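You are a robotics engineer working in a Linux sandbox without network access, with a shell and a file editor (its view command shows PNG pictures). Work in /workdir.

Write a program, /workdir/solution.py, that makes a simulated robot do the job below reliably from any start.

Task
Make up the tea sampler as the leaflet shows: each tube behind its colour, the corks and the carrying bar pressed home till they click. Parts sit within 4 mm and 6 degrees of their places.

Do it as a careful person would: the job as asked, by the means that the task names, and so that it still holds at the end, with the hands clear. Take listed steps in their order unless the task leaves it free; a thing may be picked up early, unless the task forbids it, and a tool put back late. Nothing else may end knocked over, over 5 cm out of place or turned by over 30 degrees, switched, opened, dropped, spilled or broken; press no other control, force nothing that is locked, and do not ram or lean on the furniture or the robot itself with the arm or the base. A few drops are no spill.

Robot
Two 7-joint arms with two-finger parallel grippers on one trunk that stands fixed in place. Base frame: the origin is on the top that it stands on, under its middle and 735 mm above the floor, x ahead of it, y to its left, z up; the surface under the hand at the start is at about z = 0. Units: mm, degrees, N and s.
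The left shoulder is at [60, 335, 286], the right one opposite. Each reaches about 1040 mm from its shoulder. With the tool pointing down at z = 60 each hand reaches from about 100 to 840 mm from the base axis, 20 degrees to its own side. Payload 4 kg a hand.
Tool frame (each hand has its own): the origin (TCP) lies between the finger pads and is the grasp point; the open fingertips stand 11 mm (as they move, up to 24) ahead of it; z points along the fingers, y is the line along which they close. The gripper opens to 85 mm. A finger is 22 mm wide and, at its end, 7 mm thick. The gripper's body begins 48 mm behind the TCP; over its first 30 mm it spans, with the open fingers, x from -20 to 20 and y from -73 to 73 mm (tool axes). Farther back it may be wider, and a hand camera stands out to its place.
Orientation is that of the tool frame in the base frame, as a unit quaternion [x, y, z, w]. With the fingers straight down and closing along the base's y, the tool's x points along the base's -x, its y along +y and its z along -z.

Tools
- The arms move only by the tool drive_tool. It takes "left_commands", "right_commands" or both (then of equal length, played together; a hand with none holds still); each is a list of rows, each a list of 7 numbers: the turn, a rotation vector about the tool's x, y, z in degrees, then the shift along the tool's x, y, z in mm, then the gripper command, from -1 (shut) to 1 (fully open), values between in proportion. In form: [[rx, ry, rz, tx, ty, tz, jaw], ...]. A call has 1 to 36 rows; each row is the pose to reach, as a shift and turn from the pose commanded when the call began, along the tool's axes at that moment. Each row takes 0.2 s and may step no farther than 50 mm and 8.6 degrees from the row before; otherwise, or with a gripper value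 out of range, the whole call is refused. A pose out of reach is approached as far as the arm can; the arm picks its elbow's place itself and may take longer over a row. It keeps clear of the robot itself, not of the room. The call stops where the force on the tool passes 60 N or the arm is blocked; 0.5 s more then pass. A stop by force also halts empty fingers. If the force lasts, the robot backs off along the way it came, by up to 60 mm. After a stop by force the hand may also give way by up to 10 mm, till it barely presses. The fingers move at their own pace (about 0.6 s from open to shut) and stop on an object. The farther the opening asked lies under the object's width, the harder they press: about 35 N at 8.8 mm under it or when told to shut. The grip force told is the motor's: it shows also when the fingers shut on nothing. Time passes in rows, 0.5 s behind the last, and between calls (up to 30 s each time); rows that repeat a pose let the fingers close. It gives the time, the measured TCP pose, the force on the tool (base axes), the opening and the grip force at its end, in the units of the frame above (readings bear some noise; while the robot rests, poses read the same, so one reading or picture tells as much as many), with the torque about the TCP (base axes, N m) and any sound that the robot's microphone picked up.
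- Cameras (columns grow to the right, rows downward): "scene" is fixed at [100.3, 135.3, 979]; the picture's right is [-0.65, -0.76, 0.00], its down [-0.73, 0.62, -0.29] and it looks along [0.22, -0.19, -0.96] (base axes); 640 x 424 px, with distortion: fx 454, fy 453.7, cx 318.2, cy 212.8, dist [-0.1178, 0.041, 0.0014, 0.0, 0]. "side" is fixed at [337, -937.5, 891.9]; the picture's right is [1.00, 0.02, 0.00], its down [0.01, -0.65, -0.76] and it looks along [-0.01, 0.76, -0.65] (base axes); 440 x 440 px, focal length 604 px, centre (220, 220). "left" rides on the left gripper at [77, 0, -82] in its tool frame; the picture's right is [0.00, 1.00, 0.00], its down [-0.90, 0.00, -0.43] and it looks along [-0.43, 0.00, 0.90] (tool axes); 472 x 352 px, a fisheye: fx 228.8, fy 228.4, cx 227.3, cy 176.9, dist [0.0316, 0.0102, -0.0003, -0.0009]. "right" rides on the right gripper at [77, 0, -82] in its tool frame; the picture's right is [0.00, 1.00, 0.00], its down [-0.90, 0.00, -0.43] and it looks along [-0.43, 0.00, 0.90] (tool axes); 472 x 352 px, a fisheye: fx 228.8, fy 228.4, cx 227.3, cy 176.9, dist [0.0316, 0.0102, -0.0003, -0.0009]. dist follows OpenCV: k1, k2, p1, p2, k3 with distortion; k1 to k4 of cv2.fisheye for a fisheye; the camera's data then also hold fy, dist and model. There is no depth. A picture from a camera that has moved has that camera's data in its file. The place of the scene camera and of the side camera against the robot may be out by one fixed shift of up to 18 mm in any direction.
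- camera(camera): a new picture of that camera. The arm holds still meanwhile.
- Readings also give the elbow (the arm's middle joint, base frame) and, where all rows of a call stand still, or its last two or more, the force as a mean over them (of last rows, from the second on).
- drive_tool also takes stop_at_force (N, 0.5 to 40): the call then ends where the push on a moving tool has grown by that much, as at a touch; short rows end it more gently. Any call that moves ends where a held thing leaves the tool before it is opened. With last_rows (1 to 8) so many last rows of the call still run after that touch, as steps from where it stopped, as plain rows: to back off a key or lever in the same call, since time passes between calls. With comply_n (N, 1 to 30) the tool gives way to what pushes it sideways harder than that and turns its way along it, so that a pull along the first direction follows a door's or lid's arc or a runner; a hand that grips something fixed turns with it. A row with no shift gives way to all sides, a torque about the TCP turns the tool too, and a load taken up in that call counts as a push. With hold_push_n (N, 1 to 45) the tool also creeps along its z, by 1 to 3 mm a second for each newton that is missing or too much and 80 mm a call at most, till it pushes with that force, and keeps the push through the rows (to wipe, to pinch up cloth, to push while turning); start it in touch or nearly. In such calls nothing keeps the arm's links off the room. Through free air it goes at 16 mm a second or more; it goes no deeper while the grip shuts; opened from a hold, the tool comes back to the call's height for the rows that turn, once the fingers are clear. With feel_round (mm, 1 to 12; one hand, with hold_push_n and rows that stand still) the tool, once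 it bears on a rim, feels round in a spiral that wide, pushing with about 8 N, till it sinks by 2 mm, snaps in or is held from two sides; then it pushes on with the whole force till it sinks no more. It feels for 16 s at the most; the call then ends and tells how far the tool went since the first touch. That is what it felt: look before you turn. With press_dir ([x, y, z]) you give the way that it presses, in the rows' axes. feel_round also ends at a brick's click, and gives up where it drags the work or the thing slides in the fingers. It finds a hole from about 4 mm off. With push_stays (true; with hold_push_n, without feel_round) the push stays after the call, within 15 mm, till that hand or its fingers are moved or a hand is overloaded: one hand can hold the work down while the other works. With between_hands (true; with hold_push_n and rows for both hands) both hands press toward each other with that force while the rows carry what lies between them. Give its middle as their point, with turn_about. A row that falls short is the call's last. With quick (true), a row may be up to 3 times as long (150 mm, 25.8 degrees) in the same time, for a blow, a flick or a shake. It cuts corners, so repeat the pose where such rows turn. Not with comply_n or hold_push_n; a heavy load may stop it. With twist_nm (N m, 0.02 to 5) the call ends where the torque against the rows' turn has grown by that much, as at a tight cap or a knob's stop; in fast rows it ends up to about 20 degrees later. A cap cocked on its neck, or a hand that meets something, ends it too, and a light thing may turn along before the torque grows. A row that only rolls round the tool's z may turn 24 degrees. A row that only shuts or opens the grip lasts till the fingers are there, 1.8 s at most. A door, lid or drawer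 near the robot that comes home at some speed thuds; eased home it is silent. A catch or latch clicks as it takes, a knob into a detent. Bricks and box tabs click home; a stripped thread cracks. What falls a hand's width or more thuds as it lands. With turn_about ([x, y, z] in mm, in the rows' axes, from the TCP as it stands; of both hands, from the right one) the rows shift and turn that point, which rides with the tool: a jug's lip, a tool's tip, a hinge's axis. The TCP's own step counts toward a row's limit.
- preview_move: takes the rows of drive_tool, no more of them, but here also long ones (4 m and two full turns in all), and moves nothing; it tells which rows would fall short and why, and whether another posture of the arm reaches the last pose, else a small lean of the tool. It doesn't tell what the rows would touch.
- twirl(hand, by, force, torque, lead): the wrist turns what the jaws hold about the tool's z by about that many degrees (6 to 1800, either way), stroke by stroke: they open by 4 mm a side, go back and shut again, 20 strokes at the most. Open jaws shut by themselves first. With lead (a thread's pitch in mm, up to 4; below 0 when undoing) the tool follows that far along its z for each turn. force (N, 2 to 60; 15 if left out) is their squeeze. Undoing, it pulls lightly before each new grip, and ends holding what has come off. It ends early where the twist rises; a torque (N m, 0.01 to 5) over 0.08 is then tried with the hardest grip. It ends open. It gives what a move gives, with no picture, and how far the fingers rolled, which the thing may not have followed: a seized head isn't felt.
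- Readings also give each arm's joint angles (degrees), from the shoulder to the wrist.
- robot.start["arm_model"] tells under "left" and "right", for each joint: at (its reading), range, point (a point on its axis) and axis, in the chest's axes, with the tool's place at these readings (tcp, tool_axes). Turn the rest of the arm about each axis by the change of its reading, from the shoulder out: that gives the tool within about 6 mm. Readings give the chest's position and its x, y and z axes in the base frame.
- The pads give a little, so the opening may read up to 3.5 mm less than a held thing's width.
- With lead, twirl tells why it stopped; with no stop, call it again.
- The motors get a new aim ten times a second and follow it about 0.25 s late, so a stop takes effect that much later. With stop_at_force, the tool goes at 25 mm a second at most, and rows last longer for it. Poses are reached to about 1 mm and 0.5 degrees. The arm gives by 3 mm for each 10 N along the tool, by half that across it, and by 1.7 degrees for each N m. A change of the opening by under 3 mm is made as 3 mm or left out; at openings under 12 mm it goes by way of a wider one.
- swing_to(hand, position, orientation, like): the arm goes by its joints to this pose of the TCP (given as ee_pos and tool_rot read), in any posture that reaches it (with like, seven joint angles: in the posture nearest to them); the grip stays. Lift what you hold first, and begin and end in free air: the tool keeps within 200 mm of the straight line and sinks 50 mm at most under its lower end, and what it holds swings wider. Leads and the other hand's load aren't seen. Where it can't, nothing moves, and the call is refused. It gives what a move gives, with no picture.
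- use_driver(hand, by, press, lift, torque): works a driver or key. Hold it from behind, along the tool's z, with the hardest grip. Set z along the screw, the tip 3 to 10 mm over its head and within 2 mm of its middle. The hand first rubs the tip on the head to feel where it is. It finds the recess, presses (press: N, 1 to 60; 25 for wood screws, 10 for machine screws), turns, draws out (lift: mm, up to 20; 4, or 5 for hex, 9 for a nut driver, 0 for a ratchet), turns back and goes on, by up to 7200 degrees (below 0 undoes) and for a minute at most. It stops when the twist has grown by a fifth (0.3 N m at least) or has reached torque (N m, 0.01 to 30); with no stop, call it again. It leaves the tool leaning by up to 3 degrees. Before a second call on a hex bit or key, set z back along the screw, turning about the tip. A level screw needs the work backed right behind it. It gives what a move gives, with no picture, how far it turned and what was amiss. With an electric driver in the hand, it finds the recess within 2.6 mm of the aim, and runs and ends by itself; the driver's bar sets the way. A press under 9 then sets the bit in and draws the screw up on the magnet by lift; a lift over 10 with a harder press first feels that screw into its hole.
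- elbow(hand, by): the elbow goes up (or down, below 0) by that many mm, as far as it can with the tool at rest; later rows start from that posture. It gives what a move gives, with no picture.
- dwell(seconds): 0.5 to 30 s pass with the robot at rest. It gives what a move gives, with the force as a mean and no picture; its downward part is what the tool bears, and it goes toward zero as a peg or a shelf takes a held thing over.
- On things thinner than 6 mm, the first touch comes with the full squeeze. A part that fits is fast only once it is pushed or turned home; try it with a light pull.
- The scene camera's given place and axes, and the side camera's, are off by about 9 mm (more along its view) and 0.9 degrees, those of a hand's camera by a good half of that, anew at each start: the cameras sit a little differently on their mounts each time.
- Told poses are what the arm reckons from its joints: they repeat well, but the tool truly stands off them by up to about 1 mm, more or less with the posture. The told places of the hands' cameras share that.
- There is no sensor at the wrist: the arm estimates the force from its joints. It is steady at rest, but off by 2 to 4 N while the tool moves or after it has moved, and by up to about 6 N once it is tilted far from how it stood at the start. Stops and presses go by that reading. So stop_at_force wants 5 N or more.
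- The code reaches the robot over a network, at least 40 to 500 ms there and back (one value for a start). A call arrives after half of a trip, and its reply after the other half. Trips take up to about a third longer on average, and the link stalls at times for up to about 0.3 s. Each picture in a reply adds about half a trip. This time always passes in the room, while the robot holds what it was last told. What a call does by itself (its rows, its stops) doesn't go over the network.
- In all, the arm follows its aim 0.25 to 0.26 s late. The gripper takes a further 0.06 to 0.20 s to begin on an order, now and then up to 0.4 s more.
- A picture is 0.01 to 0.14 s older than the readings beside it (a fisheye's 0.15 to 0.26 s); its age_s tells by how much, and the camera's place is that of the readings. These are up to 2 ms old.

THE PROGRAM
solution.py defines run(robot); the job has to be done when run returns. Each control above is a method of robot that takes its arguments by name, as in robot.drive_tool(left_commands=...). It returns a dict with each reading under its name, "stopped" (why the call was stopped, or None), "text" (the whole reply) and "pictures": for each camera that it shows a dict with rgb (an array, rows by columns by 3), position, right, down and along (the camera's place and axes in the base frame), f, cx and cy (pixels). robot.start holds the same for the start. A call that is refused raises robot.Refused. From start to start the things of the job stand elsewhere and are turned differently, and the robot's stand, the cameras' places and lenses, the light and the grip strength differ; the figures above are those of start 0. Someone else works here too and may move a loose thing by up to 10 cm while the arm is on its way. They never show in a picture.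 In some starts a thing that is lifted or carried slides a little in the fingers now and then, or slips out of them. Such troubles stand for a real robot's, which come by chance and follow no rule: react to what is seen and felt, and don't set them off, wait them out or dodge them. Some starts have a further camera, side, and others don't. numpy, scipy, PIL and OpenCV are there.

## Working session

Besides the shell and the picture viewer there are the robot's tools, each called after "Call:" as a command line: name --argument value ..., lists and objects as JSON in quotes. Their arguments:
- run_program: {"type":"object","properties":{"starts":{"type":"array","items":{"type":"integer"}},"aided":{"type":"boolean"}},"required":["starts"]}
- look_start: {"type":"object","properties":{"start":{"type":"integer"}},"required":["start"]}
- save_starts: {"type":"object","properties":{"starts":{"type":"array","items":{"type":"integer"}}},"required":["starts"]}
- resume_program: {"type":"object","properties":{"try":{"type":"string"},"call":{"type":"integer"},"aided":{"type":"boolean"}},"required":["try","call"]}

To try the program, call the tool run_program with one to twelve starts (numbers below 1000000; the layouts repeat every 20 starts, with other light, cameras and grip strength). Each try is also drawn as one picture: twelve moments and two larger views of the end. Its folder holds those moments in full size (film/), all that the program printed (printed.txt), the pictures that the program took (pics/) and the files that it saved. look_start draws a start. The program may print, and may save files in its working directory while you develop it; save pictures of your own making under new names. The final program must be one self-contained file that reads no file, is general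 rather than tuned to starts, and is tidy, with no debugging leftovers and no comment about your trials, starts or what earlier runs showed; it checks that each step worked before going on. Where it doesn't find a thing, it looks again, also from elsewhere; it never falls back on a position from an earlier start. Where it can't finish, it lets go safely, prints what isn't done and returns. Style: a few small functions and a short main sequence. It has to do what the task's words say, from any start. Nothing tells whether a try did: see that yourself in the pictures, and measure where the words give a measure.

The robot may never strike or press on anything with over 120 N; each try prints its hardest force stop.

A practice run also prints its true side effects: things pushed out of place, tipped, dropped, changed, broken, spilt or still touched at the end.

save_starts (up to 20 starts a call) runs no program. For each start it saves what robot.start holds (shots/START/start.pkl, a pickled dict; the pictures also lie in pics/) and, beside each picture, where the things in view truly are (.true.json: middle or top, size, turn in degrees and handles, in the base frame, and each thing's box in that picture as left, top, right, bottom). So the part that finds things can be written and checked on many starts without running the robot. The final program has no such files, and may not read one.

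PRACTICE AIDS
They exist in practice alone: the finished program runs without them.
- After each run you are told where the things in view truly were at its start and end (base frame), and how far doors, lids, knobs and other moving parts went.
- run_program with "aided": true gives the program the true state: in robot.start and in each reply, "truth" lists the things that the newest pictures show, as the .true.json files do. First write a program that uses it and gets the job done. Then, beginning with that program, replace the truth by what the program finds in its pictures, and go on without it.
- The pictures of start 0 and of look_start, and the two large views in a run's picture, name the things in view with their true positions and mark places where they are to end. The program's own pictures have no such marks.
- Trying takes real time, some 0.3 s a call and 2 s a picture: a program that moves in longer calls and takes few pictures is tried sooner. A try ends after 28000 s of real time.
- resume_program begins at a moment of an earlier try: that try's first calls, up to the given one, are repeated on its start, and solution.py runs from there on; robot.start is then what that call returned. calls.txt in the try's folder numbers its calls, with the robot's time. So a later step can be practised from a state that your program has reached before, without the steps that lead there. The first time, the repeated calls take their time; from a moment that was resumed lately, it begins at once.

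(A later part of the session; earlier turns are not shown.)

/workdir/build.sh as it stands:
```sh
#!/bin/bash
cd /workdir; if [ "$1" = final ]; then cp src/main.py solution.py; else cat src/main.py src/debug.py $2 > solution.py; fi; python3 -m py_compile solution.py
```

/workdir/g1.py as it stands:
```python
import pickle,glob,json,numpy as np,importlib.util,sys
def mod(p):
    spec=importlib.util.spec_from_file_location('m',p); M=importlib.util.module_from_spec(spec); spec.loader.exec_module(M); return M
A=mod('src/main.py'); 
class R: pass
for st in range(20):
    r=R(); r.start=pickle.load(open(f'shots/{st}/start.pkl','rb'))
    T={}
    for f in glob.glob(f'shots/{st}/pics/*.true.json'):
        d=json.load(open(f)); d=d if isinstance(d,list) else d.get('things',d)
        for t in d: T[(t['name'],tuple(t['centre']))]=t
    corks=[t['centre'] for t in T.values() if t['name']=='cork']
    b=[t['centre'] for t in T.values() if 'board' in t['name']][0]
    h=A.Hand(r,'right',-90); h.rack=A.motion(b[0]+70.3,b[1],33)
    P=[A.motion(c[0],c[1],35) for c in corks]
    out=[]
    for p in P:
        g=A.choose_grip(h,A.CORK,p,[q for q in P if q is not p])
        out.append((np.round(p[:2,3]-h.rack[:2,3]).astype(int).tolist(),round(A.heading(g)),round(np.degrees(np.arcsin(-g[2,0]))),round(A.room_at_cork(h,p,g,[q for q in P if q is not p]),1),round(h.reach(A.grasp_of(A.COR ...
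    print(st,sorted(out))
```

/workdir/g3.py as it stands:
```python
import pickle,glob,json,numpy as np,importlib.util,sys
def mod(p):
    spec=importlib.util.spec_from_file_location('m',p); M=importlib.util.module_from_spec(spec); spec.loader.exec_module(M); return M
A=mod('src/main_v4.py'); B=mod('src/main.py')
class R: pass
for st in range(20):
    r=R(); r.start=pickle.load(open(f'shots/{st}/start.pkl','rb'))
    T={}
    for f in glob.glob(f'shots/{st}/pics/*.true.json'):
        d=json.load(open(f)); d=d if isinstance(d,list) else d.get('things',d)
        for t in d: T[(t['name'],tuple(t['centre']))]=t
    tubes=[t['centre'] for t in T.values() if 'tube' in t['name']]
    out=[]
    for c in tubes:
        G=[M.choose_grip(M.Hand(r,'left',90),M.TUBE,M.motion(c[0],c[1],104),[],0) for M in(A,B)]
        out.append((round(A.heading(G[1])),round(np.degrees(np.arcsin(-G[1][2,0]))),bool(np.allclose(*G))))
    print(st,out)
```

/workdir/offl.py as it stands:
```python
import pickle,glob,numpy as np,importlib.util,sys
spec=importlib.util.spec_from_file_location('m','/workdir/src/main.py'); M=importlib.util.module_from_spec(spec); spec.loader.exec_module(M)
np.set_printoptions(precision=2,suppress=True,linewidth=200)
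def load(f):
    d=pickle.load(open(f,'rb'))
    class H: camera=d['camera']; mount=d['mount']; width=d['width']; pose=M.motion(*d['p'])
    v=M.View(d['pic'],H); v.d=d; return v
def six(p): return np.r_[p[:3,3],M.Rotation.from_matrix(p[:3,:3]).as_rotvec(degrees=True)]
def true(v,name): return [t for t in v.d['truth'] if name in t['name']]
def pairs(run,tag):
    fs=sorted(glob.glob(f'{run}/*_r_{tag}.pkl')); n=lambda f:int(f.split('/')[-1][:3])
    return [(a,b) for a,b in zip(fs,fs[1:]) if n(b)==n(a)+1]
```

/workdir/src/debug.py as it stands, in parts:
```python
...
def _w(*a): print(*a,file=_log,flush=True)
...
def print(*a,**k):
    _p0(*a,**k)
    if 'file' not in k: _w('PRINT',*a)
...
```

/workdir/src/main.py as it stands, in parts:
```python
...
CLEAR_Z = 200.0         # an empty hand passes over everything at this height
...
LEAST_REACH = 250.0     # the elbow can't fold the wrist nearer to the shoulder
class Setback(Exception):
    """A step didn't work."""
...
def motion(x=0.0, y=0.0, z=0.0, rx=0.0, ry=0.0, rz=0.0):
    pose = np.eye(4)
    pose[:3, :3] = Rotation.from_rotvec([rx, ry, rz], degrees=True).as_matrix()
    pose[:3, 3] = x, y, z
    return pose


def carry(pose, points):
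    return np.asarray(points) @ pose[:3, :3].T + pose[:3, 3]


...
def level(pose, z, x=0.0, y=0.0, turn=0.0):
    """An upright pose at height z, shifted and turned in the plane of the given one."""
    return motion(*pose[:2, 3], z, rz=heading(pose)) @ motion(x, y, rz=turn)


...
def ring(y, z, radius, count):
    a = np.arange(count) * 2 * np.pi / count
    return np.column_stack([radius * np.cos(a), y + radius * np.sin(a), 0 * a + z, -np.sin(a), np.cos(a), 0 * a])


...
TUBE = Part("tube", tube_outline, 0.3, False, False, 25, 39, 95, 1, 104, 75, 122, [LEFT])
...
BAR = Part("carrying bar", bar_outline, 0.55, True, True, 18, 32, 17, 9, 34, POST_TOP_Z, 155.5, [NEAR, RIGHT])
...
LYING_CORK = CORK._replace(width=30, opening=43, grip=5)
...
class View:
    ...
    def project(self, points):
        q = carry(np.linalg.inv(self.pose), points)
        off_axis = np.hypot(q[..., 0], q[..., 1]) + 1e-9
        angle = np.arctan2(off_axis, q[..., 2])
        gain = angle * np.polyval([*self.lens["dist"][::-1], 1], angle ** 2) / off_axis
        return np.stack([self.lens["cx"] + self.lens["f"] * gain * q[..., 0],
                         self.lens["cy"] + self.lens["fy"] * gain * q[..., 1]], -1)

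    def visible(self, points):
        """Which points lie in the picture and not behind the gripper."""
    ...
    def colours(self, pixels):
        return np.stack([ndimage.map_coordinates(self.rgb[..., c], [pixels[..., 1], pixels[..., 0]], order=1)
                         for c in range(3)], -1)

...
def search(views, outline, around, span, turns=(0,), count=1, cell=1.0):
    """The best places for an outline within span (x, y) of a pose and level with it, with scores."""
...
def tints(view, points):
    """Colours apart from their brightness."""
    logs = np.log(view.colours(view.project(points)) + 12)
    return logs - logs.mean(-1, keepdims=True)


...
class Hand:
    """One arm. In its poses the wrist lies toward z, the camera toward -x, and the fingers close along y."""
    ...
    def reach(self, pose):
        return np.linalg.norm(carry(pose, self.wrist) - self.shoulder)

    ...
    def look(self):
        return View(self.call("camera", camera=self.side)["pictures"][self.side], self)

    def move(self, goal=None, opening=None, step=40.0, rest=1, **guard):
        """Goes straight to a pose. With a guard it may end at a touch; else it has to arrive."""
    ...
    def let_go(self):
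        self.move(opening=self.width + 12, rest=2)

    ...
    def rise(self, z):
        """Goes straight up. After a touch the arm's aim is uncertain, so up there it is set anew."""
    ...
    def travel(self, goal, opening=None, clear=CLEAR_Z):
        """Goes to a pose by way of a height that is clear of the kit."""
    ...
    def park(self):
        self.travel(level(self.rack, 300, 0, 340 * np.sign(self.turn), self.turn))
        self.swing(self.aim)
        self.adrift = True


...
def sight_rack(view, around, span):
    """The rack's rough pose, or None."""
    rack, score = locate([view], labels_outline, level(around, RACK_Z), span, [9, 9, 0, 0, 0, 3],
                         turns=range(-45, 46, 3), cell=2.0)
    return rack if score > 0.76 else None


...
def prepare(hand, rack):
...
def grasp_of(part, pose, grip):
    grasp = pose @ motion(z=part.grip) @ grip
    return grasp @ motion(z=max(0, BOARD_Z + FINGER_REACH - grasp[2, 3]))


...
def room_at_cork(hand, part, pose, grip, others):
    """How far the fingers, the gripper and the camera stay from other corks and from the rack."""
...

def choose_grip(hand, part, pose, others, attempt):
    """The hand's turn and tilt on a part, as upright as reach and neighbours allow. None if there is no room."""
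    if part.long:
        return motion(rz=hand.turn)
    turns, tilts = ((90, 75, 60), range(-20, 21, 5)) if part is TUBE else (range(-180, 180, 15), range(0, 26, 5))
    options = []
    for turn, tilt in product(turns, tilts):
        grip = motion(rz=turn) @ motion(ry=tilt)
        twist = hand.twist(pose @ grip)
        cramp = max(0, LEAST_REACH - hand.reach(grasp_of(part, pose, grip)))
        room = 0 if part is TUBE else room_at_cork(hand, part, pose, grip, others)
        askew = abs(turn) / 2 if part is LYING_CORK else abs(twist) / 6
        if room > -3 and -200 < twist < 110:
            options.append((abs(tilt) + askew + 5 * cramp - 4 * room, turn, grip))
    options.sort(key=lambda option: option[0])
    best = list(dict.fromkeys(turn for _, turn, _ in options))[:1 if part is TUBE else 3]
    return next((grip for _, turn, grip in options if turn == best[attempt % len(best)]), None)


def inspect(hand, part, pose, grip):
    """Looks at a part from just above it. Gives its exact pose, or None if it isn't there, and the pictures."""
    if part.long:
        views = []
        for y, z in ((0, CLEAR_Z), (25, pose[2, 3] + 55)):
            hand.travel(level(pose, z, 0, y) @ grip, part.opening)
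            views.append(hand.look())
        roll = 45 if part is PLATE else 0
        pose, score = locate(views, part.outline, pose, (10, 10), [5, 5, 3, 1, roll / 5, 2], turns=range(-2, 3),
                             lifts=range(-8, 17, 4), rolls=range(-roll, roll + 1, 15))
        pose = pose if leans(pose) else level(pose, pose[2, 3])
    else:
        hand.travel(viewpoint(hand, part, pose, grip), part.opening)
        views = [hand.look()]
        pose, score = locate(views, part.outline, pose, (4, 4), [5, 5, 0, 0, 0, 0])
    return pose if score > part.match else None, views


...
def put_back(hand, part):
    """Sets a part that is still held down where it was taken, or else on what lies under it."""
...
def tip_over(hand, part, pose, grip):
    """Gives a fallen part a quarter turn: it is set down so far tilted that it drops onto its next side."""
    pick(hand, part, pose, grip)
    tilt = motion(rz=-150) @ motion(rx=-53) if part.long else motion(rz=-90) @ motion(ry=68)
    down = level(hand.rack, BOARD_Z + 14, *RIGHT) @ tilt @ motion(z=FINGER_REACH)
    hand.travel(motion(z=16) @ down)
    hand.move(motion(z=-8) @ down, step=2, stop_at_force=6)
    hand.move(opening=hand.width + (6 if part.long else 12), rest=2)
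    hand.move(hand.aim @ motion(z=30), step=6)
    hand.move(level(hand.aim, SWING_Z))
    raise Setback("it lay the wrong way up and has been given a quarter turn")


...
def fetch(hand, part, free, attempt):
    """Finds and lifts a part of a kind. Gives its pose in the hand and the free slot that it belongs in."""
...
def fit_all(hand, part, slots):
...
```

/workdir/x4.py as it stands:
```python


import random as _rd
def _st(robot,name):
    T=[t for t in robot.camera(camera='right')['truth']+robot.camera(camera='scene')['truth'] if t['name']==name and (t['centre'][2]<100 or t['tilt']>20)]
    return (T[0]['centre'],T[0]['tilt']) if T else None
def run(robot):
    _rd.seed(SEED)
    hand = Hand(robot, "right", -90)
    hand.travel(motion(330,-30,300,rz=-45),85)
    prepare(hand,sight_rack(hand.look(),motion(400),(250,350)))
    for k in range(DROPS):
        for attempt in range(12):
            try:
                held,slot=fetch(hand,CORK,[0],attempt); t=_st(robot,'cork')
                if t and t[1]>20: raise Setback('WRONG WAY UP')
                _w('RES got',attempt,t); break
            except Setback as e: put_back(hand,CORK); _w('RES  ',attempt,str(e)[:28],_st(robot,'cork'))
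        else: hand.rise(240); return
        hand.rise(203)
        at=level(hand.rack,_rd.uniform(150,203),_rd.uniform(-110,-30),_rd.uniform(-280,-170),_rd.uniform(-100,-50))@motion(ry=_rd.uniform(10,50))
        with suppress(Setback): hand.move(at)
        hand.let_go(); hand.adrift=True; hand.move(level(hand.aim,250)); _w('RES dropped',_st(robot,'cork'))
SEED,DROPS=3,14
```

```bash
cd /workdir && python3 - <<'EOF'
s=open('src/main.py').read()
def rep(a,b):
    global s
    assert a in s,a
    s=s.replace(a,b)
rep(s[s.index('def choose_grip'):s.index('def inspect')],'''def choose_grip(hand, part, pose, others, attempt):
    """The hand's turn and tilt on a part, as upright as reach and neighbours allow. None if there is no room."""
    if part.long:
        return motion(rz=hand.turn)
    turns, tilts = ((90, 75, 60), range(-20, 21, 5)) if part is TUBE else (range(-180, 180, 15), range(0, 26, 5))
    grips = {}
    for turn, tilt in product(turns, tilts):
        grip = motion(rz=turn) @ motion(ry=tilt)
        twist = hand.twist(pose @ grip)
        askew = abs(twist - (0, -75, 45)[attempt % 3]) + 3 * abs(turn) * (part is LYING_CORK)
        cramp = max(0, LEAST_REACH - hand.reach(grasp_of(part, pose, grip)))
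        room = 0 if part is TUBE else room_at_cork(hand, part, pose, grip, others)
        if room > -3 and -200 < twist < 110:
            grips.setdefault(abs(tilt) + askew / 6 + 5 * cramp - 4 * room, grip)
    return grips[min(grips)] if grips else None


''')
open('src/main.py','w').write(s)
EOF
sed -i 's/for q in P if q is not p\])$/for q in P if q is not p],0)/; s/A.room_at_cork(h,p/A.room_at_cork(h,A.CORK,p/' g1.py; python3 g1.py | sed -n '9,12p' | cut -c1-200; python3 g3.py | grep -c False; sed -i 's/SEED,DROPS=3,14/SEED,DROPS=4,14/' x4.py; ./build.sh dev x4.py; grep -c . runs/028_start129/calls.txt 2>/dev/null; grep "pick cork held" -B8 runs/027_start129/log.txt | grep "PIC" | tail -3; grep -n "PIC.*find" runs/027_start129/log.txt | tail -8; python3 summ.py runs/027_start129 runs/026_start128 runs/026_start109 runs/026_start108
```

```text
8 [([-120, -320], -45, 15, 6, 254), ([-120, -260], -45, 10, 6, 252), ([-120, -200], -90, 0, 6, 272), ([-40, -290], -90, 0, 6, 294), ([-40, -230], -90, 0, 6, 318)]
9 [([-120, -320], -45, 15, 6, 255), ([-120, -200], -90, 0, 6, 272), ([-112, -260], -45, 5, 6, 250), ([-40, -230], -90, 0, 6, 318), ([-30, -281], -90, 0, 6, 306)]
10 [([-120, -320], -90, 0, 6, 264), ([-120, -260], -90, 5, 6, 253), ([-120, -200], -75, 5, 6, 252), ([-40, -290], -90, 0, 6, 330), ([-40, -230], -90, 0, 6, 323)]
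11 [([-135, -190], -15, 5, 6, 254), ([-120, -320], -30, 10, 6, 250), ([-120, -260], -30, 10, 6, 253), ([-40, -290], -90, 0, 6, 286), ([-40, -230], -90, 0, 6, 300)]
0
#270 PIC 063_r_inspect
#296 PIC 068_r_inspect
#338 PIC 081_r_inspect
489:#311 PIC 072_r_refind_rack
496:#317 PIC 074_r_refind_rack
499:#319 PIC 075_r_refind_rack
502:#321 PIC 076_r_refind_rack
521:#333 PIC 079_r_find
523:#335 PIC 080_r_find
562:#359 PIC 084_r_find
564:#361 PIC 085_r_find
027_start129 REFIND|REFIND|REFIND|REFIND|REFIND|REFIND|REFIND|REFIND|cork: the rack's labels don't show|is_in_place cork 86.0 False
026_start128 SLID carrying bar[0.2, 0.0, -2.5, -0.0, -0.0, 0.1]
026_start109 SLID carrying bar[0.8, -0.0, -2.9, -1.3, 0.0, -0.1]
026_start108 RIM cork [-0.1 -0.5 -1.91] |RIM cork [ 1.29 0.85 -1.32] 
```

```bash
cd /workdir && grep "PIC.*r_find" runs/026_start128/log.txt | tail -5; grep "PIC.*r_find" runs/028_start141/log.txt | tail -5
```

```text
#269 PIC 063_r_find
#293 PIC 067_r_find
#295 PIC 068_r_find
#319 PIC 072_r_find
#321 PIC 073_r_find
#272 PIC 064_r_find
#296 PIC 068_r_find
#298 PIC 069_r_find
#322 PIC 073_r_find
#324 PIC 074_r_find
```

Call:
resume_program --try "026_start128" --call 293 --aided true

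```text
start 128: the program ran to its end; ended at 1436 s after 450 calls; force stops 0; side effects: none; picture: runs/042_start128/film.png
truly, at the start (base frame, mm): hole plate middle [261.0, 63.0, 21.0], turned 99.0 degrees; green tea tube middle [241.0, 246.0, 57.0], turned -90.0 degrees; yellow tea tube middle [241.0, 366.0, 57.0], turned -90.0 degrees; red tea tube middle [341.0, 276.0, 57.0], turned -90.0 degrees; blue tea tube middle [241.0, 306.0, 57.0], turned -90.0 degrees; white tea tube middle [341.0, 336.0, 57.0], turned -90.0 degrees; cork middle [251.0, -154.0, 22.0], turned -90.0 degrees; cork middle [251.0, -214.0, 22.0], turned -90.0 degrees; cork middle [251.0, -274.0, 22.0], turned -90.0 degrees; cork middle [331.0, -184.0, 22.0], turned -90.0 degrees; cork middle [331.0, -244.0, 22.0], turned -90.0 degrees; carrying bar middle [191.0, 46.0, 26.0], turned -90.0 degrees; sampler leaflet middle [567.0, -100.0, 133.0], turned -91.0 degrees; sampler rack middle [364.0, 46.0, 79.0], turned -90.0 degrees; sampler work board middle [301.0, 46.0, 16.0], turned -90.0 degrees
truly, at the end (base frame, mm): hole plate middle [372.0, 46.0, 71.0], turned 90.0 degrees; green tea tube middle [371.0, 132.0, 75.0], turned -90.0 degrees; yellow tea tube middle [372.0, 89.0, 75.0], turned -90.0 degrees; red tea tube middle [372.0, 46.0, 75.0], turned -90.0 degrees; blue tea tube middle [372.0, 3.0, 75.0], turned -90.0 degrees; white tea tube middle [372.0, -40.0, 75.0], turned -90.0 degrees; cork middle [372.0, 3.0, 123.0], turned -90.0 degrees; cork middle [372.0, 46.0, 123.0], turned -150.0 degrees; cork middle [-2.0, 139.0, 14.0], turned -133.0 degrees; cork middle [372.0, -40.0, 123.0], turned -90.0 degrees; cork middle [372.0, 88.0, 123.0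], turned -90.0 degrees; carrying bar middle [191.0, 45.0, 26.0], turned -90.0 degrees; sampler work board middle [301.0, 46.0, 16.0], turned -90.0 degrees; sampler rack middle [364.0, 46.0, 79.0], turned -90.0 degrees
```

```bash
cd /workdir && grep "RES\|touch\|short" runs/042_start128/log.txt | grep -v "tip_over.*touch" | cut -c1-170
```

```text
RES got 0 ([251.0, -274.0, 53.0], 1)
RES dropped ([326.0, -253.0, 22.0], 71)
RES   0 it lay the wrong way up and  ([290.0, -225.0, 22.0], 0)
RES got 1 ([291.0, -226.0, 53.0], 1)
RES dropped ([301.0, -111.0, 23.0], 94)
RES   0 it slipped from the fingers ([295.0, -245.0, 22.0], 0)
RES got 1 ([295.0, -245.0, 52.0], 1)
RES dropped ([297.0, -178.0, 23.0], 94)
RES   0 it lay the wrong way up and  ([291.0, -230.0, 22.0], 180)
RES   1 it lay the wrong way up and  ([291.0, -228.0, 22.0], 71)
RES   2 it lay the wrong way up and  ([291.0, -225.0, 22.0], 0)
RES got 3 ([290.0, -225.0, 53.0], 0)
RES dropped ([240.0, -111.0, 23.0], 94)
#237 1072.1 r tip_over   [255.3, -149.5, 199.8] F [0.1, -0.8, 0.8] w 26.8 35.3 el [ -38 -357  694] j 12 -14 -25 145 -17 24 -34 ['right hand out of reach, approached as fa
RES   0 the right arm fell short ([-3.0, 138.0, 18.0], 94)
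#260 1126.7 r pick  {'stop_at_force': 8} [193.7, -54.6, 56.0] F [-0.6, 0.2, 0.3] w 42.8 0.1 el [ 230 -193  646] j 40 32 -31 131 38 26 78 ['head pan, tilt: [6.6, 63.6]', '
RES   1 the fingers didn't get down  ([-2.0, 139.0, 14.0], 94)
RES   2 none is in sight ([-2.0, 139.0, 14.0], 94)
RES   3 none is in sight ([-2.0, 139.0, 14.0], 94)
#306 1229.1 r pick  {'stop_at_force': 8} [193.3, -52.1, 57.1] F [1.2, 1.3, 4.0] w 33.6 0.2 el [ 215 -187  650] j 44 30 -26 131 32 25 83 ['head pan, tilt: [6.6, 63.6]', 's
RES   4 the fingers didn't get down  ([-2.0, 139.0, 14.0], 94)
#324 1270.8 r pick  {'stop_at_force': 8} [187.7, 143.8, 55.9] F [1.5, -0.1, 1.1] w 42.8 0.0 el [106 -51 598] j 82 42 11 96 -11 43 -65 ['head pan, tilt: [6.6, 63.6]', 'sto
RES   5 the fingers didn't get down  ([-2.0, 139.0, 14.0], 94)
RES   6 none is in sight ([-2.0, 139.0, 14.0], 94)
RES   7 none is in sight ([-2.0, 139.0, 14.0], 94)
#362 1354.6 r pick  {'stop_at_force': 8} [187.8, 144.3, 56.0] F [0.1, 0.3, 2.3] w 43.2 0.1 el [125 -56 599] j 78 42 5 96 -5 42 -70 ['head pan, tilt: [6.6, 63.6]', 'stoppe
RES   8 the fingers didn't get down  ([-2.0, 139.0, 14.0], 94)
RES   9 none is in sight ([-2.0, 139.0, 14.0], 94)
RES   10 none is in sight ([-2.0, 139.0, 14.0], 94)
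RES   11 none is in sight ([-2.0, 139.0, 14.0], 94)
```

```bash
cd /workdir && sed -n '/RES dropped (\[240/,/RES   1 the fingers/p' runs/042_start128/log.txt | grep -v "locate\|search\|PIC" | sed "s/'head pan[^']*',\?//" | cut -c1-330; grep -B8 "RES   0 it slipped" runs/042_start128/log.txt | sed "s/'head pan[^']*',\?//" | cut -c1-250
```

```text
RES dropped ([240.0, -111.0, 23.0], 94)
#217 1023.6 r find swing_to  [328.0, -145.4, 249.5] F [0.6, 0.8, -1.2] w 38.4 0.1 el [ 112 -322  703] j 15 8 -22 110 3 63 82 []
#218 1025.3 r find   [361.0, -219.6, 239.3] F [0.6, 1.7, -0.1] w 85.2 0.1 el [ 112 -332  703] j 4 7 -18 113 3 60 112 []
#220 1028.1 r find   [361.4, -219.1, 240.0] F [0.2, 0.9, -1.4] w 85.2 0.0 el [ 111 -329  703] j 8 7 -14 112 2 61 68 []
    choose_grip turn -90 tilt -0 reach 296
#222 1030.8 r inspect   [242.3, -112.2, 199.9] F [1.6, 0.6, -0.3] w 40.8 0.1 el [ 103 -315  704] j 26 7 -26 122 4 52 36 []
#223 1036.6 r inspect  {'stop_at_force': 12} [242.3, -112.2, 85.1] F [0.1, -0.1, -0.3] w 40.4 0.1 el [ 199 -248  675] j 33 23 -22 133 19 27 20 []
    cork_posture lean 94 [ 240.16 -111.79  135.07] score 0.47 TRUE cork d [ 0.16 -0.79 -5.  ] yaw -132.0 tilt 94
    choose_grip turn -105 tilt -0 reach 323
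#225 1039.5 r inspect   [241.7, -112.7, 199.8] F [0.8, 0.3, -1.2] w 40.8 0.1 el [ 106 -318  704] j 22 7 -30 123 4 52 35 []
#226 1041.2 r inspect   [256.4, -87.2, 199.6] F [1.3, 1.0, 0.6] w 40.4 0.0 el [ 131 -302  700] j 26 11 -28 118 6 53 17 []
#227 1046.9 r inspect  {'stop_at_force': 12} [255.7, -87.4, 84.8] F [1.0, 1.2, 0.5] w 40.4 0.1 el [ 210 -235  668] j 34 25 -22 128 18 29 6 []
    cork_posture lean 0 [ 245.34 -100.53    0.07] score 0.59 TRUE cork d [ 5.34 10.47 -5.  ] yaw -132.0 tilt 94
    choose_grip turn -0 tilt -0 reach 294
#229 1049.9 r tip_cork   [256.0, -87.8, 200.3] F [0.7, 0.4, -0.5] w 40.8 0.0 el [ 129 -304  700] j 26 11 -29 118 6 53 17 []
#230 1054.3 r tip_cork   [240.4, -112.0, 199.8] F [0.9, 0.9, -1.4] w 43.6 0.0 el [  95 -311  705] j 37 6 -14 123 2 52 -97 []
#231 1060.2 r tip_cork  {'stop_at_force': 12} [239.7, -111.8, 80.1] F [-0.6, 1.1, 0.2] w 43.6 0.1 el [ 181 -228  676] j 42 22 -10 134 9 24 -105 []
#232 1061.8 r pick  {'stop_at_force': 12} [240.2, -111.7, 66.1] F [0.3, 0.5, -0.2] w 43.6 0.0 el [ 191 -214  669] j 43 25 -9 135 10 21 -106 []
#233 1064.1 r pick  {'stop_at_force': 8} [240.1, -111.8, 39.9] F [0.9, 0.9, 0.6] w 43.6 0.0 el [ 208 -187  653] j 46 29 -6 136 12 15 -107 []
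#234 1065.7 r pick   [240.0, -111.8, 39.9] F [0.8, 0.9, 0.5] w 26.8 34.3 el [ 208 -187  653] j 46 29 -6 136 12 15 -107 []
#235 1067.2 r pick   [240.1, -111.9, 70.0] F [1.3, 0.7, -0.4] w 26.8 34.5 el [ 187 -218  671] j 43 24 -9 135 10 22 -105 []
    pick cork held [-0.1  -0.   -4.9  -0.11 -0.04 -0.11]
#236 1069.0 r tip_over   [240.4, -111.6, 199.7] F [1.7, 0.8, -0.6] w 26.8 34.9 el [  95 -310  705] j 38 6 -13 123 2 52 -97 []
#237 1072.1 r tip_over   [255.3, -149.5, 199.8] F [0.1, -0.8, 0.8] w 26.8 35.3 el [ -38 -357  694] j 12 -14 -25 145 -17 24 -34 ['right hand out of reach, approached as far as the arm can: row 7 (row 7: joint 4 at its end (1 is at the shoulder); short by 8.0 mm and 8.0 degrees)', ]
#238 1073.4 r put_back   [256.1, -149.3, 203.8] F [0.5, -0.6, 1.1] w 26.8 35.3 el [ -42 -358  693] j 12 -14 -24 144 -17 25 -33 []
#239 1074.5 r put_back swing_to  [255.9, -149.4, 203.7] F [0.5, -0.8, 1.3] w 26.8 34.7 el [ -42 -358  693] j 12 -14 -24 144 -17 25 -33 []
#240 1076.9 r put_back   [240.4, -111.4, 202.9] F [0.3, -0.4, -1.0] w 26.8 34.3 el [ 124 -334  702] j 4 9 -52 122 9 53 -106 []
#241 1078.6 r put_back  {'stop_at_force': 12} [240.3, -112.1, 177.5] F [1.0, 0.5, -2.2] w 0.0 26.8 el [ 149 -327  697] j 7 13 -50 125 13 48 -110 [ 'heard: thud', 'stopped in row 2 (right hand): the held thing left the tool; the commanded pose is now the measured one']
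RES   0 the right arm fell short ([-3.0, 138.0, 18.0], 94)
#242 1081.1 r find   [240.1, -111.9, 240.4] F [0.0, -0.2, -0.4] w 0.0 27.2 el [  85 -337  706] j 1 4 -52 117 4 60 -99 []
#243 1083.3 r find swing_to  [240.1, -111.9, 240.1] F [1.6, -0.7, -0.9] w 0.0 26.9 el [  78 -332  706] j 16 3 -35 118 2 60 -97 []
#244 1088.2 r find   [240.4, -111.5, 240.4] F [0.9, -0.1, 0.0] w 0.0 26.6 el [  82 -333  706] j 11 3 -41 117 3 60 37 []
#245 1090.7 r find   [331.5, -268.9, 260.3] F [0.9, 0.7, 0.4] w 85.2 0.1 el [  56 -335  707] j -9 -0 -21 116 -0 64 123 []
#247 1093.5 r find   [331.7, -269.3, 260.1] F [0.9, -0.2, -0.5] w 85.2 0.1 el [  57 -335  707] j -8 0 -20 116 0 64 78 []
#249 1096.8 r find   [301.0, -3.8, 260.1] F [1.8, 0.0, 0.3] w 85.2 0.0 el [ 202 -280  679] j 22 22 -44 95 16 70 66 []
#251 1099.6 r find   [300.9, -4.0, 259.8] F [0.9, 1.0, 0.2] w 85.2 0.1 el [ 182 -271  684] j 29 19 -33 96 11 68 26 []
    choose_grip turn -165 tilt -0 reach 301
#253 1103.4 r inspect   [187.6, -71.5, 200.1] F [1.7, 0.4, -0.2] w 39.6 0.1 el [ 100 -302  704] j 42 7 -24 122 4 52 -53 []
#254 1109.1 r inspect  {'stop_at_force': 12} [187.1, -71.5, 84.5] F [1.9, 1.1, 0.1] w 39.6 0.1 el [ 169 -211  675] j 50 23 -18 133 16 27 -65 []
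    cork_posture lean 71 [193.34 -54.9    0.07] score 0.50 TRUE carrying bar d [   2.34 -100.9     1.  ] yaw -90.0 tilt 0
    choose_grip turn -0 tilt -0 reach 317
#256 1112.0 r tip_cork   [186.6, -71.8, 199.9] F [1.2, 1.1, -1.0] w 39.6 0.0 el [ 100 -303  704] j 41 7 -25 122 4 52 -53 []
#257 1117.4 r tip_cork   [193.7, -54.6, 200.4] F [1.1, 0.5, 0.0] w 42.8 0.0 el [ 149 -304  696] j 21 13 -51 119 13 53 102 []
#258 1123.3 r tip_cork  {'stop_at_force': 12} [193.1, -55.3, 79.8] F [0.8, 1.2, 0.4] w 42.8 0.2 el [ 223 -218  657] j 36 28 -36 130 33 31 82 []
#259 1124.9 r pick  {'stop_at_force': 12} [193.2, -55.3, 66.0] F [0.9, 0.6, 0.5] w 42.8 0.1 el [ 227 -204  651] j 39 30 -33 130 36 28 79 []
#260 1126.7 r pick  {'stop_at_force': 8} [193.7, -54.6, 56.0] F [-0.6, 0.2, 0.3] w 42.8 0.1 el [ 230 -193  646] j 40 32 -31 131 38 26 78 [ 'stopped in row 5 (right hand): touch']
RES   1 the fingers didn't get down  ([-2.0, 139.0, 14.0], 94)
#85 701.3 r tip_cork  {'stop_at_force': 12} [300.8, -110.9, 79.8] F [0.5, -0.5, -1.1] w 42.8 0.1 el [ 229 -249  663] j 28 27 -19 126 18 29 30 []
#86 702.9 r pick  {'stop_at_force': 12} [300.6, -111.1, 66.1] F [0.3, -0.8, -1.0] w 42.8 0.1 el [ 238 -239  656] j 29 29 -18 127 19 27 29 []
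#87 705.2 r pick  {'stop_at_force': 8} [300.9, -110.7, 39.9] F [0.5, 0.0, -1.3] w 42.8 0.0 el [ 255 -218  642] j 31 32 -14 128 22 21 26 []
#88 706.9 r pick   [301.1, -110.6, 40.3] F [0.4, -0.1, -0.9] w 26.8 34.6 el [ 255 -218  642] j 31 32 -14 128 21 21 26 []
#89 708.4 r pick   [300.7, -111.1, 70.3] F [0.9, 0.0, -0.9] w 26.8 34.8 el [ 236 -242  658] j 28 28 -18 127 19 28 29 []
    pick cork held [ 0.57 -0.   -5.3   0.    0.    0.07]
#90 710.3 r tip_over   [301.0, -110.9, 200.2] F [0.4, -0.4, -0.8] w 26.8 34.3 el [ 143 -307  698] j 19 12 -27 116 7 53 40 []
#91 713.5 r tip_over   [292.8, -225.3, 199.8] F [-0.7, -2.5, -0.8] w 0.0 25.3 el [ 157 -542  636] j -64 34 -38 135 -40 55 149 [ 'stopped in row 9 (right hand): the held thing left the tool; the commanded pose is now the measured one']
RES   0 it slipped from the fingers ([295.0, -245.0, 22.0], 0)
```

```bash
cd /workdir && cat > p14.py <<'EOF'
from offl import *
import re
rows=[]
for run in sorted(glob.glob('runs/03[4-9]*')+glob.glob('runs/04*')):
    try: L=open(run+'/log.txt').read().split('\n')
    except: continue
    for l in L:
        if 'PIC' in l: f=run+'/'+l.split()[2]+'.pkl'
        if 'cork_posture' in l:
            m=re.search(r'lean (\d+) \[([^\]]*)\] score ([\d.]+) TRUE (.*) d \[([^\]]*)\]',l)
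            x,y,_=map(float,m[2].split()); d=np.hypot(*list(map(float,m[5].split()))[:2]); real=m[4]=='cork' and d<20
            v=load(f); p=M.motion(x,y,22)
            inner=M.carry(p,np.vstack([M.ring(0,0,r,12)[:,:3] for r in(2,5,8)])); 
            ci=np.median(v.colours(v.project(inner)),0)
            ti=np.median(M.tints(v,inner),0)
            outer=M.carry(p,M.ring(0,-13,30,40)[:,:3]); outer=outer[v.visible(outer)]
            co=np.percentile(v.colours(v.project(outer)),75,axis=0)
            rows.append((real,float(m[3]),ci.sum()/co.sum(),np.linalg.norm(ti-np.median(M.tints(v,outer),0)),ci[1]/co[1]))
R=np.array(rows,float)
for real in(1,0):
    S=R[(R[:,0]==real)&(R[:,1]>0.42)]; print(real,len(S)); print(np.percentile(S[:,1:],[0,5,25,50,75,95,100],axis=0).T)
print(R[(R[:,0]==0)&(R[:,1]>0.44)])
EOF
python3 p14.py
```

```text
1 183
[[0.43 0.45 0.53 0.61 0.67 0.75 0.81]
 [0.23 0.35 0.62 0.72 0.81 1.07 1.21]
 [0.03 0.05 0.07 0.1  0.13 0.17 0.24]
 [0.23 0.35 0.63 0.72 0.81 1.1  1.24]]
0 33
[[0.43 0.43 0.45 0.47 0.5  0.52 0.55]
 [0.29 0.37 0.45 0.58 0.65 0.93 1.78]
 [0.01 0.02 0.03 0.09 0.15 0.21 0.32]
 [0.28 0.34 0.46 0.54 0.6  0.94 1.81]]
[[0.   0.51 0.29 0.09 0.28]
 [0.   0.48 0.81 0.11 0.78]
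 [0.   0.5  0.48 0.03 0.48]
 [0.   0.51 0.55 0.08 0.51]
 [0.   0.49 0.5  0.02 0.5 ]
 [0.   0.48 0.47 0.02 0.47]
 [0.   0.47 0.45 0.03 0.46]
 [0.   0.45 0.46 0.03 0.47]
 [0.   0.47 0.39 0.19 0.36]
 [0.   0.52 1.78 0.32 1.81]
 [0.   0.51 0.45 0.03 0.46]
 [0.   0.55 1.04 0.15 1.11]
 [0.   0.48 0.55 0.07 0.53]
 [0.   0.45 0.83 0.12 0.79]
 [0.   0.47 0.82 0.02 0.81]
 [0.   0.45 0.41 0.21 0.38]
 [0.   0.52 0.38 0.06 0.35]
 [0.   0.53 0.38 0.04 0.33]
 [0.   0.45 0.78 0.12 0.73]
 [0.   0.45 0.65 0.15 0.6 ]
 [0.   0.5  0.62 0.15 0.59]
 [0.   0.45 0.61 0.1  0.56]
 [0.   0.47 0.61 0.16 0.56]
 [0.   0.45 0.7  0.03 0.7 ]
 [0.   0.48 0.6  0.09 0.56]
 [0.   0.45 0.58 0.13 0.54]
 [0.   0.49 0.6  0.09 0.55]
 [0.   0.45 0.58 0.14 0.54]
 [0.   0.45 0.59 0.09 0.55]]
```

```bash
cd /workdir && python3 - <<'EOF'
s=open('src/main.py').read()
def rep(a,b):
    global s
    assert a in s,a
    s=s.replace(a,b)
rep('''    hand.travel(motion(z=16) @ down)
''','''    hand.travel(level(down, CLEAR_Z))
    hand.travel(motion(z=16) @ down)
''')
open('src/main.py','w').write(s)
EOF
for r in 028_start130 028_start134 026_start117; do echo $r; grep -B2 -A14 "PRINT carrying bar: it slipped" runs/$r/log.txt | grep "left the tool\|TRUE carrying\|PRINT" | sed "s/'head pan[^']*',\?//" | cut -c1-210; done
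cat > x5.py <<'EOF'


import random as _rd
def _st(robot,name):
    T=[t for t in robot.camera(camera='right')['truth']+robot.camera(camera='scene')['truth'] if t['name']==name]
    return (T[0]['centre'],T[0]['tilt'],T[0]['yaw']) if T else None
def run(robot):
    _rd.seed(SEED)
    hand = Hand(robot, "right", -90)
    hand.travel(motion(330,-30,300,rz=-45),85)
    prepare(hand,sight_rack(hand.look(),motion(400),(250,350)))
    for k in range(DROPS+1):
        if k==DROPS:
            fit_all(hand,BAR,[0]); hand.park(); _w('RES end',_st(robot,'carrying bar')); return
        for attempt in range(12):
            try:
                held,slot=fetch(hand,BAR,[0],attempt); t=_st(robot,'carrying bar')
                if t and t[1]>20: raise Setback('WRONG WAY UP')
                _w('RES got',attempt,t); break
            except Setback as e: put_back(hand,BAR); _w('RES  ',attempt,str(e)[:28],_st(robot,'carrying bar'))
        else: hand.rise(240); return
        hand.rise(203)
        at=level(hand.rack,_rd.uniform(90,203),_rd.uniform(-165,-95),_rd.uniform(-15,15),_rd.uniform(-95,-85))@motion(rx=_rd.uniform(-15,15),ry=_rd.uniform(-10,10))
        with suppress(Setback): hand.move(at)
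        hand.let_go(); hand.adrift=True; hand.move(level(hand.aim,250)); _w('RES dropped',_st(robot,'carrying bar'))
SEED,DROPS=1,12
EOF
./build.sh dev x5.py
```

```text
028_start130
#333 587.0 r line_up   [241.1, -104.4, 198.1] F [0.5, -1.1, -1.5] w 0.0 24.5 el [ 109 -312  703] j 27 7 -27 122 4 51 34 ['stopped in row 5 (right hand): the held thing left the tool; the commanded pose is now t
PRINT carrying bar: it slipped from the fingers
#353 617.3 r line_up   [235.8, -104.4, 200.3] F [-0.1, -0.4, -2.3] w 0.0 22.4 el [ 115 -322  703] j 16 8 -40 122 7 52 30 ['stopped in row 5 (right hand): the held thing left the tool; the commanded pose is now 
PRINT carrying bar: it slipped from the fingers
028_start134
#361 687.8 r line_up   [241.3, -54.0, 184.4] F [0.8, 0.9, 0.8] w 0.0 27.6 el [ 129 -268  696] j 45 13 -13 118 4 50 29 ['stopped in row 4 (right hand): the held thing left the tool; the commanded pose is now the
PRINT carrying bar: it slipped from the fingers
#382 723.8 r line_up   [291.5, -54.7, 201.1] F [0.7, -1.4, 2.7] w 0.0 28.0 el [ 175 -286  688] j 24 17 -33 110 11 55 28 ['heard: thud', 'stopped in row 5 (right hand): the held thing left the tool; the commande
PRINT carrying bar: it slipped from the fingers
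026_start117
#327 518.6 r line_up   [240.8, -54.6, 176.7] F [-0.8, 1.5, -3.2] w 0.0 31.5 el [ 131 -265  695] j 46 13 -13 119 4 48 29 ['stopped in row 4 (right hand): the held thing left the tool; the commanded pose is now t
PRINT carrying bar: it slipped from the fingers
```

Call:
resume_program --try "028_start131" --call 320 --aided true

```text
start 131: the program ran to its end; ended at 968 s after 285 calls; force stops 0; side effects: none; picture: runs/043_start131/film.png
truly, at the start (base frame, mm): hole plate middle [263.0, 13.0, 21.0], turned -92.0 degrees; green tea tube middle [241.0, 196.0, 57.0], turned -90.0 degrees; yellow tea tube middle [241.0, 316.0, 57.0], turned -90.0 degrees; red tea tube middle [341.0, 226.0, 57.0], turned -90.0 degrees; blue tea tube middle [241.0, 256.0, 57.0], turned -90.0 degrees; white tea tube middle [341.0, 286.0, 57.0], turned -90.0 degrees; cork middle [236.0, -194.0, 22.0], turned -42.0 degrees; cork middle [251.0, -264.0, 22.0], turned -90.0 degrees; cork middle [251.0, -324.0, 22.0], turned -90.0 degrees; cork middle [331.0, -234.0, 22.0], turned -90.0 degrees; cork middle [331.0, -294.0, 22.0], turned -90.0 degrees; carrying bar middle [191.0, -4.0, 26.0], turned -90.0 degrees; sampler leaflet middle [574.0, -116.0, 133.0], turned -92.0 degrees; sampler rack middle [363.0, -4.0, 79.0], turned -90.0 degrees; sampler work board middle [301.0, -4.0, 16.0], turned -90.0 degrees
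truly, at the end (base frame, mm): hole plate middle [373.0, -5.0, 71.0], turned -90.0 degrees; green tea tube middle [373.0, 82.0, 75.0], turned -90.0 degrees; yellow tea tube middle [373.0, 39.0, 75.0], turned -90.0 degrees; red tea tube middle [372.0, -4.0, 75.0], turned -79.0 degrees; blue tea tube middle [373.0, -47.0, 75.0], turned -85.0 degrees; white tea tube middle [373.0, -90.0, 75.0], turned -90.0 degrees; cork middle [373.0, -47.0, 123.0], turned -96.0 degrees; cork middle [372.0, -4.0, 123.0], turned -139.0 degrees; cork middle [373.0, 82.0, 123.0], turned -119.0 degrees; cork middle [373.0, -90.0, 123.0], turned -90.0 degrees; cork middle [373.0, 39.0, 123.0], turned -90.0 degrees; carrying bar middle [309.0, -23.0, 18.0], turned -90.0 degrees; sampler rack middle [365.0, -4.0, 79.0], turned -90.0 degrees; sampler work board middle [301.0, -4.0, 16.0], turned -90.0 degrees; sampler leaflet middle [574.0, -116.0, 133.0], turned -92.0 degrees
```

```bash
cd /workdir && grep "RES\|touch\|short\|PRINT" runs/043_start131/log.txt | grep -v "tip_over.*touch" | cut -c1-170
```

```text
RES got 0 ([191.0, -4.0, 56.0], 0, -90.0)
RES dropped ([266.0, 3.0, 26.0], 0, -93.0)
RES got 0 ([265.0, 3.0, 55.0], 0, -93.0)
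RES dropped ([309.0, -23.0, 18.0], 180, -90.0)
#64 633.1 r pick  {'stop_at_force': 8} [308.4, -22.5, 61.1] F [-0.9, -0.3, 1.1] w 31.6 0.0 el [ 242 -181  635] j 41 34 -15 115 16 32 23 ['stopped in row 5 (right hand): t
RES   0 the fingers didn't get down  ([309.0, -23.0, 18.0], 180, -90.0)
#81 662.6 r pick  {'stop_at_force': 8} [307.8, -22.2, 60.9] F [-1.9, 0.2, 1.8] w 32.0 0.1 el [ 239 -179  636] j 42 34 -14 115 15 32 24 ['stopped in row 4 (right hand): to
RES   1 the fingers didn't get down  ([309.0, -23.0, 18.0], 180, -90.0)
#98 691.7 r pick  {'stop_at_force': 8} [307.2, -23.3, 60.3] F [-2.5, -1.5, 3.0] w 32.5 0.6 el [ 287 -213  620] j 29 38 -32 115 34 36 6 ['stopped in row 5 (right hand): to
RES   2 the fingers didn't get down  ([309.0, -23.0, 18.0], 180, -90.0)
#115 721.8 r pick  {'stop_at_force': 8} [308.4, -23.7, 60.9] F [-1.2, -0.5, 0.7] w 32.0 0.1 el [ 302 -223  613] j 25 39 -37 115 39 38 2 ['stopped in row 4 (right hand): t
RES   3 the fingers didn't get down  ([309.0, -23.0, 18.0], 180, -90.0)
#132 752.7 r pick  {'stop_at_force': 8} [308.0, -22.6, 61.5] F [-0.9, -1.1, 2.1] w 32.5 0.1 el [ 239 -179  635] j 42 34 -14 115 15 32 24 ['stopped in row 4 (right hand): 
RES   4 the fingers didn't get down  ([309.0, -23.0, 18.0], 180, -90.0)
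#149 782.1 r pick  {'stop_at_force': 8} [308.4, -23.1, 60.3] F [-2.5, -0.4, 3.1] w 32.5 0.5 el [ 287 -213  621] j 29 38 -32 115 34 36 6 ['stopped in row 5 (right hand): t
RES   5 the fingers didn't get down  ([309.0, -23.0, 18.0], 180, -90.0)
#166 812.5 r pick  {'stop_at_force': 8} [308.4, -23.2, 60.6] F [-2.2, -0.5, 2.3] w 32.5 0.0 el [ 303 -224  613] j 25 40 -38 115 39 39 1 ['stopped in row 5 (right hand): t
RES   6 the fingers didn't get down  ([309.0, -23.0, 18.0], 180, -90.0)
#183 843.5 r pick  {'stop_at_force': 8} [308.1, -22.8, 60.7] F [-1.7, -0.2, 2.2] w 32.8 0.3 el [ 240 -180  635] j 41 34 -14 115 15 32 24 ['stopped in row 5 (right hand): 
RES   7 the fingers didn't get down  ([309.0, -23.0, 18.0], 180, -90.0)
#200 872.8 r pick  {'stop_at_force': 8} [308.3, -22.9, 60.3] F [-1.3, -0.7, 2.7] w 32.5 0.0 el [ 289 -214  619] j 28 38 -33 115 35 37 6 ['stopped in row 5 (right hand): t
RES   8 the fingers didn't get down  ([309.0, -23.0, 18.0], 180, -90.0)
#217 903.5 r pick  {'stop_at_force': 8} [308.0, -23.2, 60.2] F [-2.3, -0.7, 3.8] w 32.5 0.8 el [ 301 -222  613] j 26 39 -37 115 39 38 2 ['stopped in row 5 (right hand): t
RES   9 the fingers didn't get down  ([309.0, -23.0, 18.0], 180, -90.0)
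#234 934.8 r pick  {'stop_at_force': 8} [307.7, -22.0, 60.0] F [-2.7, -0.7, 1.9] w 32.0 0.4 el [ 239 -179  635] j 42 34 -14 115 15 32 24 ['stopped in row 5 (right hand): 
RES   10 the fingers didn't get down  ([309.0, -23.0, 18.0], 180, -90.0)
#251 964.3 r pick  {'stop_at_force': 8} [308.3, -23.6, 60.3] F [-2.4, -1.9, 0.4] w 31.6 0.1 el [ 287 -213  620] j 29 38 -32 115 34 36 6 ['stopped in row 5 (right hand): t
RES   11 the fingers didn't get down  ([309.0, -23.0, 18.0], 180, -90.0)
```

```bash
cd /workdir; ls; ls src runs | tail -70; cat build.sh
```

```text
__pycache__
al.py
base.py
build.sh
cal.pkl
cal0.pkl
corkexp.py
corkexp2.py
corkstat.py
crop.py
drop.py
elb.py
fallen.py
g1.py
g2.py
g3.py
gripmap.py
heldstat.py
heldstat2.py
heldstat3.py
lf.py
mont.py
moved.py
o1.py
o10.py
o2.py
o3.py
o4.py
o5.py
o6.py
o7.py
o8.py
o9.py
off.py
offl.py
p10.py
p11.py
p12.py
p13.py
p14.py
p3.py
p4.py
p5.py
p6.py
p7.py
p8.py
p9.py
pics
post10.pkl
posture.pkl
posture.py
posture2.py
res.py
rs.sh
runs
shares.py
shots
solution.py
src
start0
summ.py
t1.py
t2.py
t3.py
truth.py
v
vis0.py
x.py
x1.py
x2.py
x3.py
x4.py
x5.py
026_start100
026_start101
026_start105
026_start106
026_start108
026_start109
026_start110
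026_start111
026_start116
026_start117
026_start128
026_start129
027_start102
027_start103
027_start104
027_start107
027_start110
027_start112
027_start113
027_start114
027_start115
027_start118
027_start119
027_start129
028_start130
028_start131
028_start132
028_start133
028_start134
028_start135
028_start136
028_start137
028_start138
028_start139
028_start140
028_start141
029_start200
029_start201
029_start202
029_start203
029_start204
029_start205
029_start206
029_start208
029_start210
029_start211
030_start131
031_start131
032_start131
033_start131
034_start131
035_start131
036_start136
037_start136
038_start136
039_start136
040_start136
041_start136
042_start128
043_start131

src:
a_vision.py
debug.py
main.py
main_v1.py
main_v2.py
main_v3.py
main_v4.py
main_v5.py
#!/bin/bash
cd /workdir; if [ "$1" = final ]; then cp src/main.py solution.py; else cat src/main.py src/debug.py $2 > solution.py; fi; python3 -m py_compile solution.py
```

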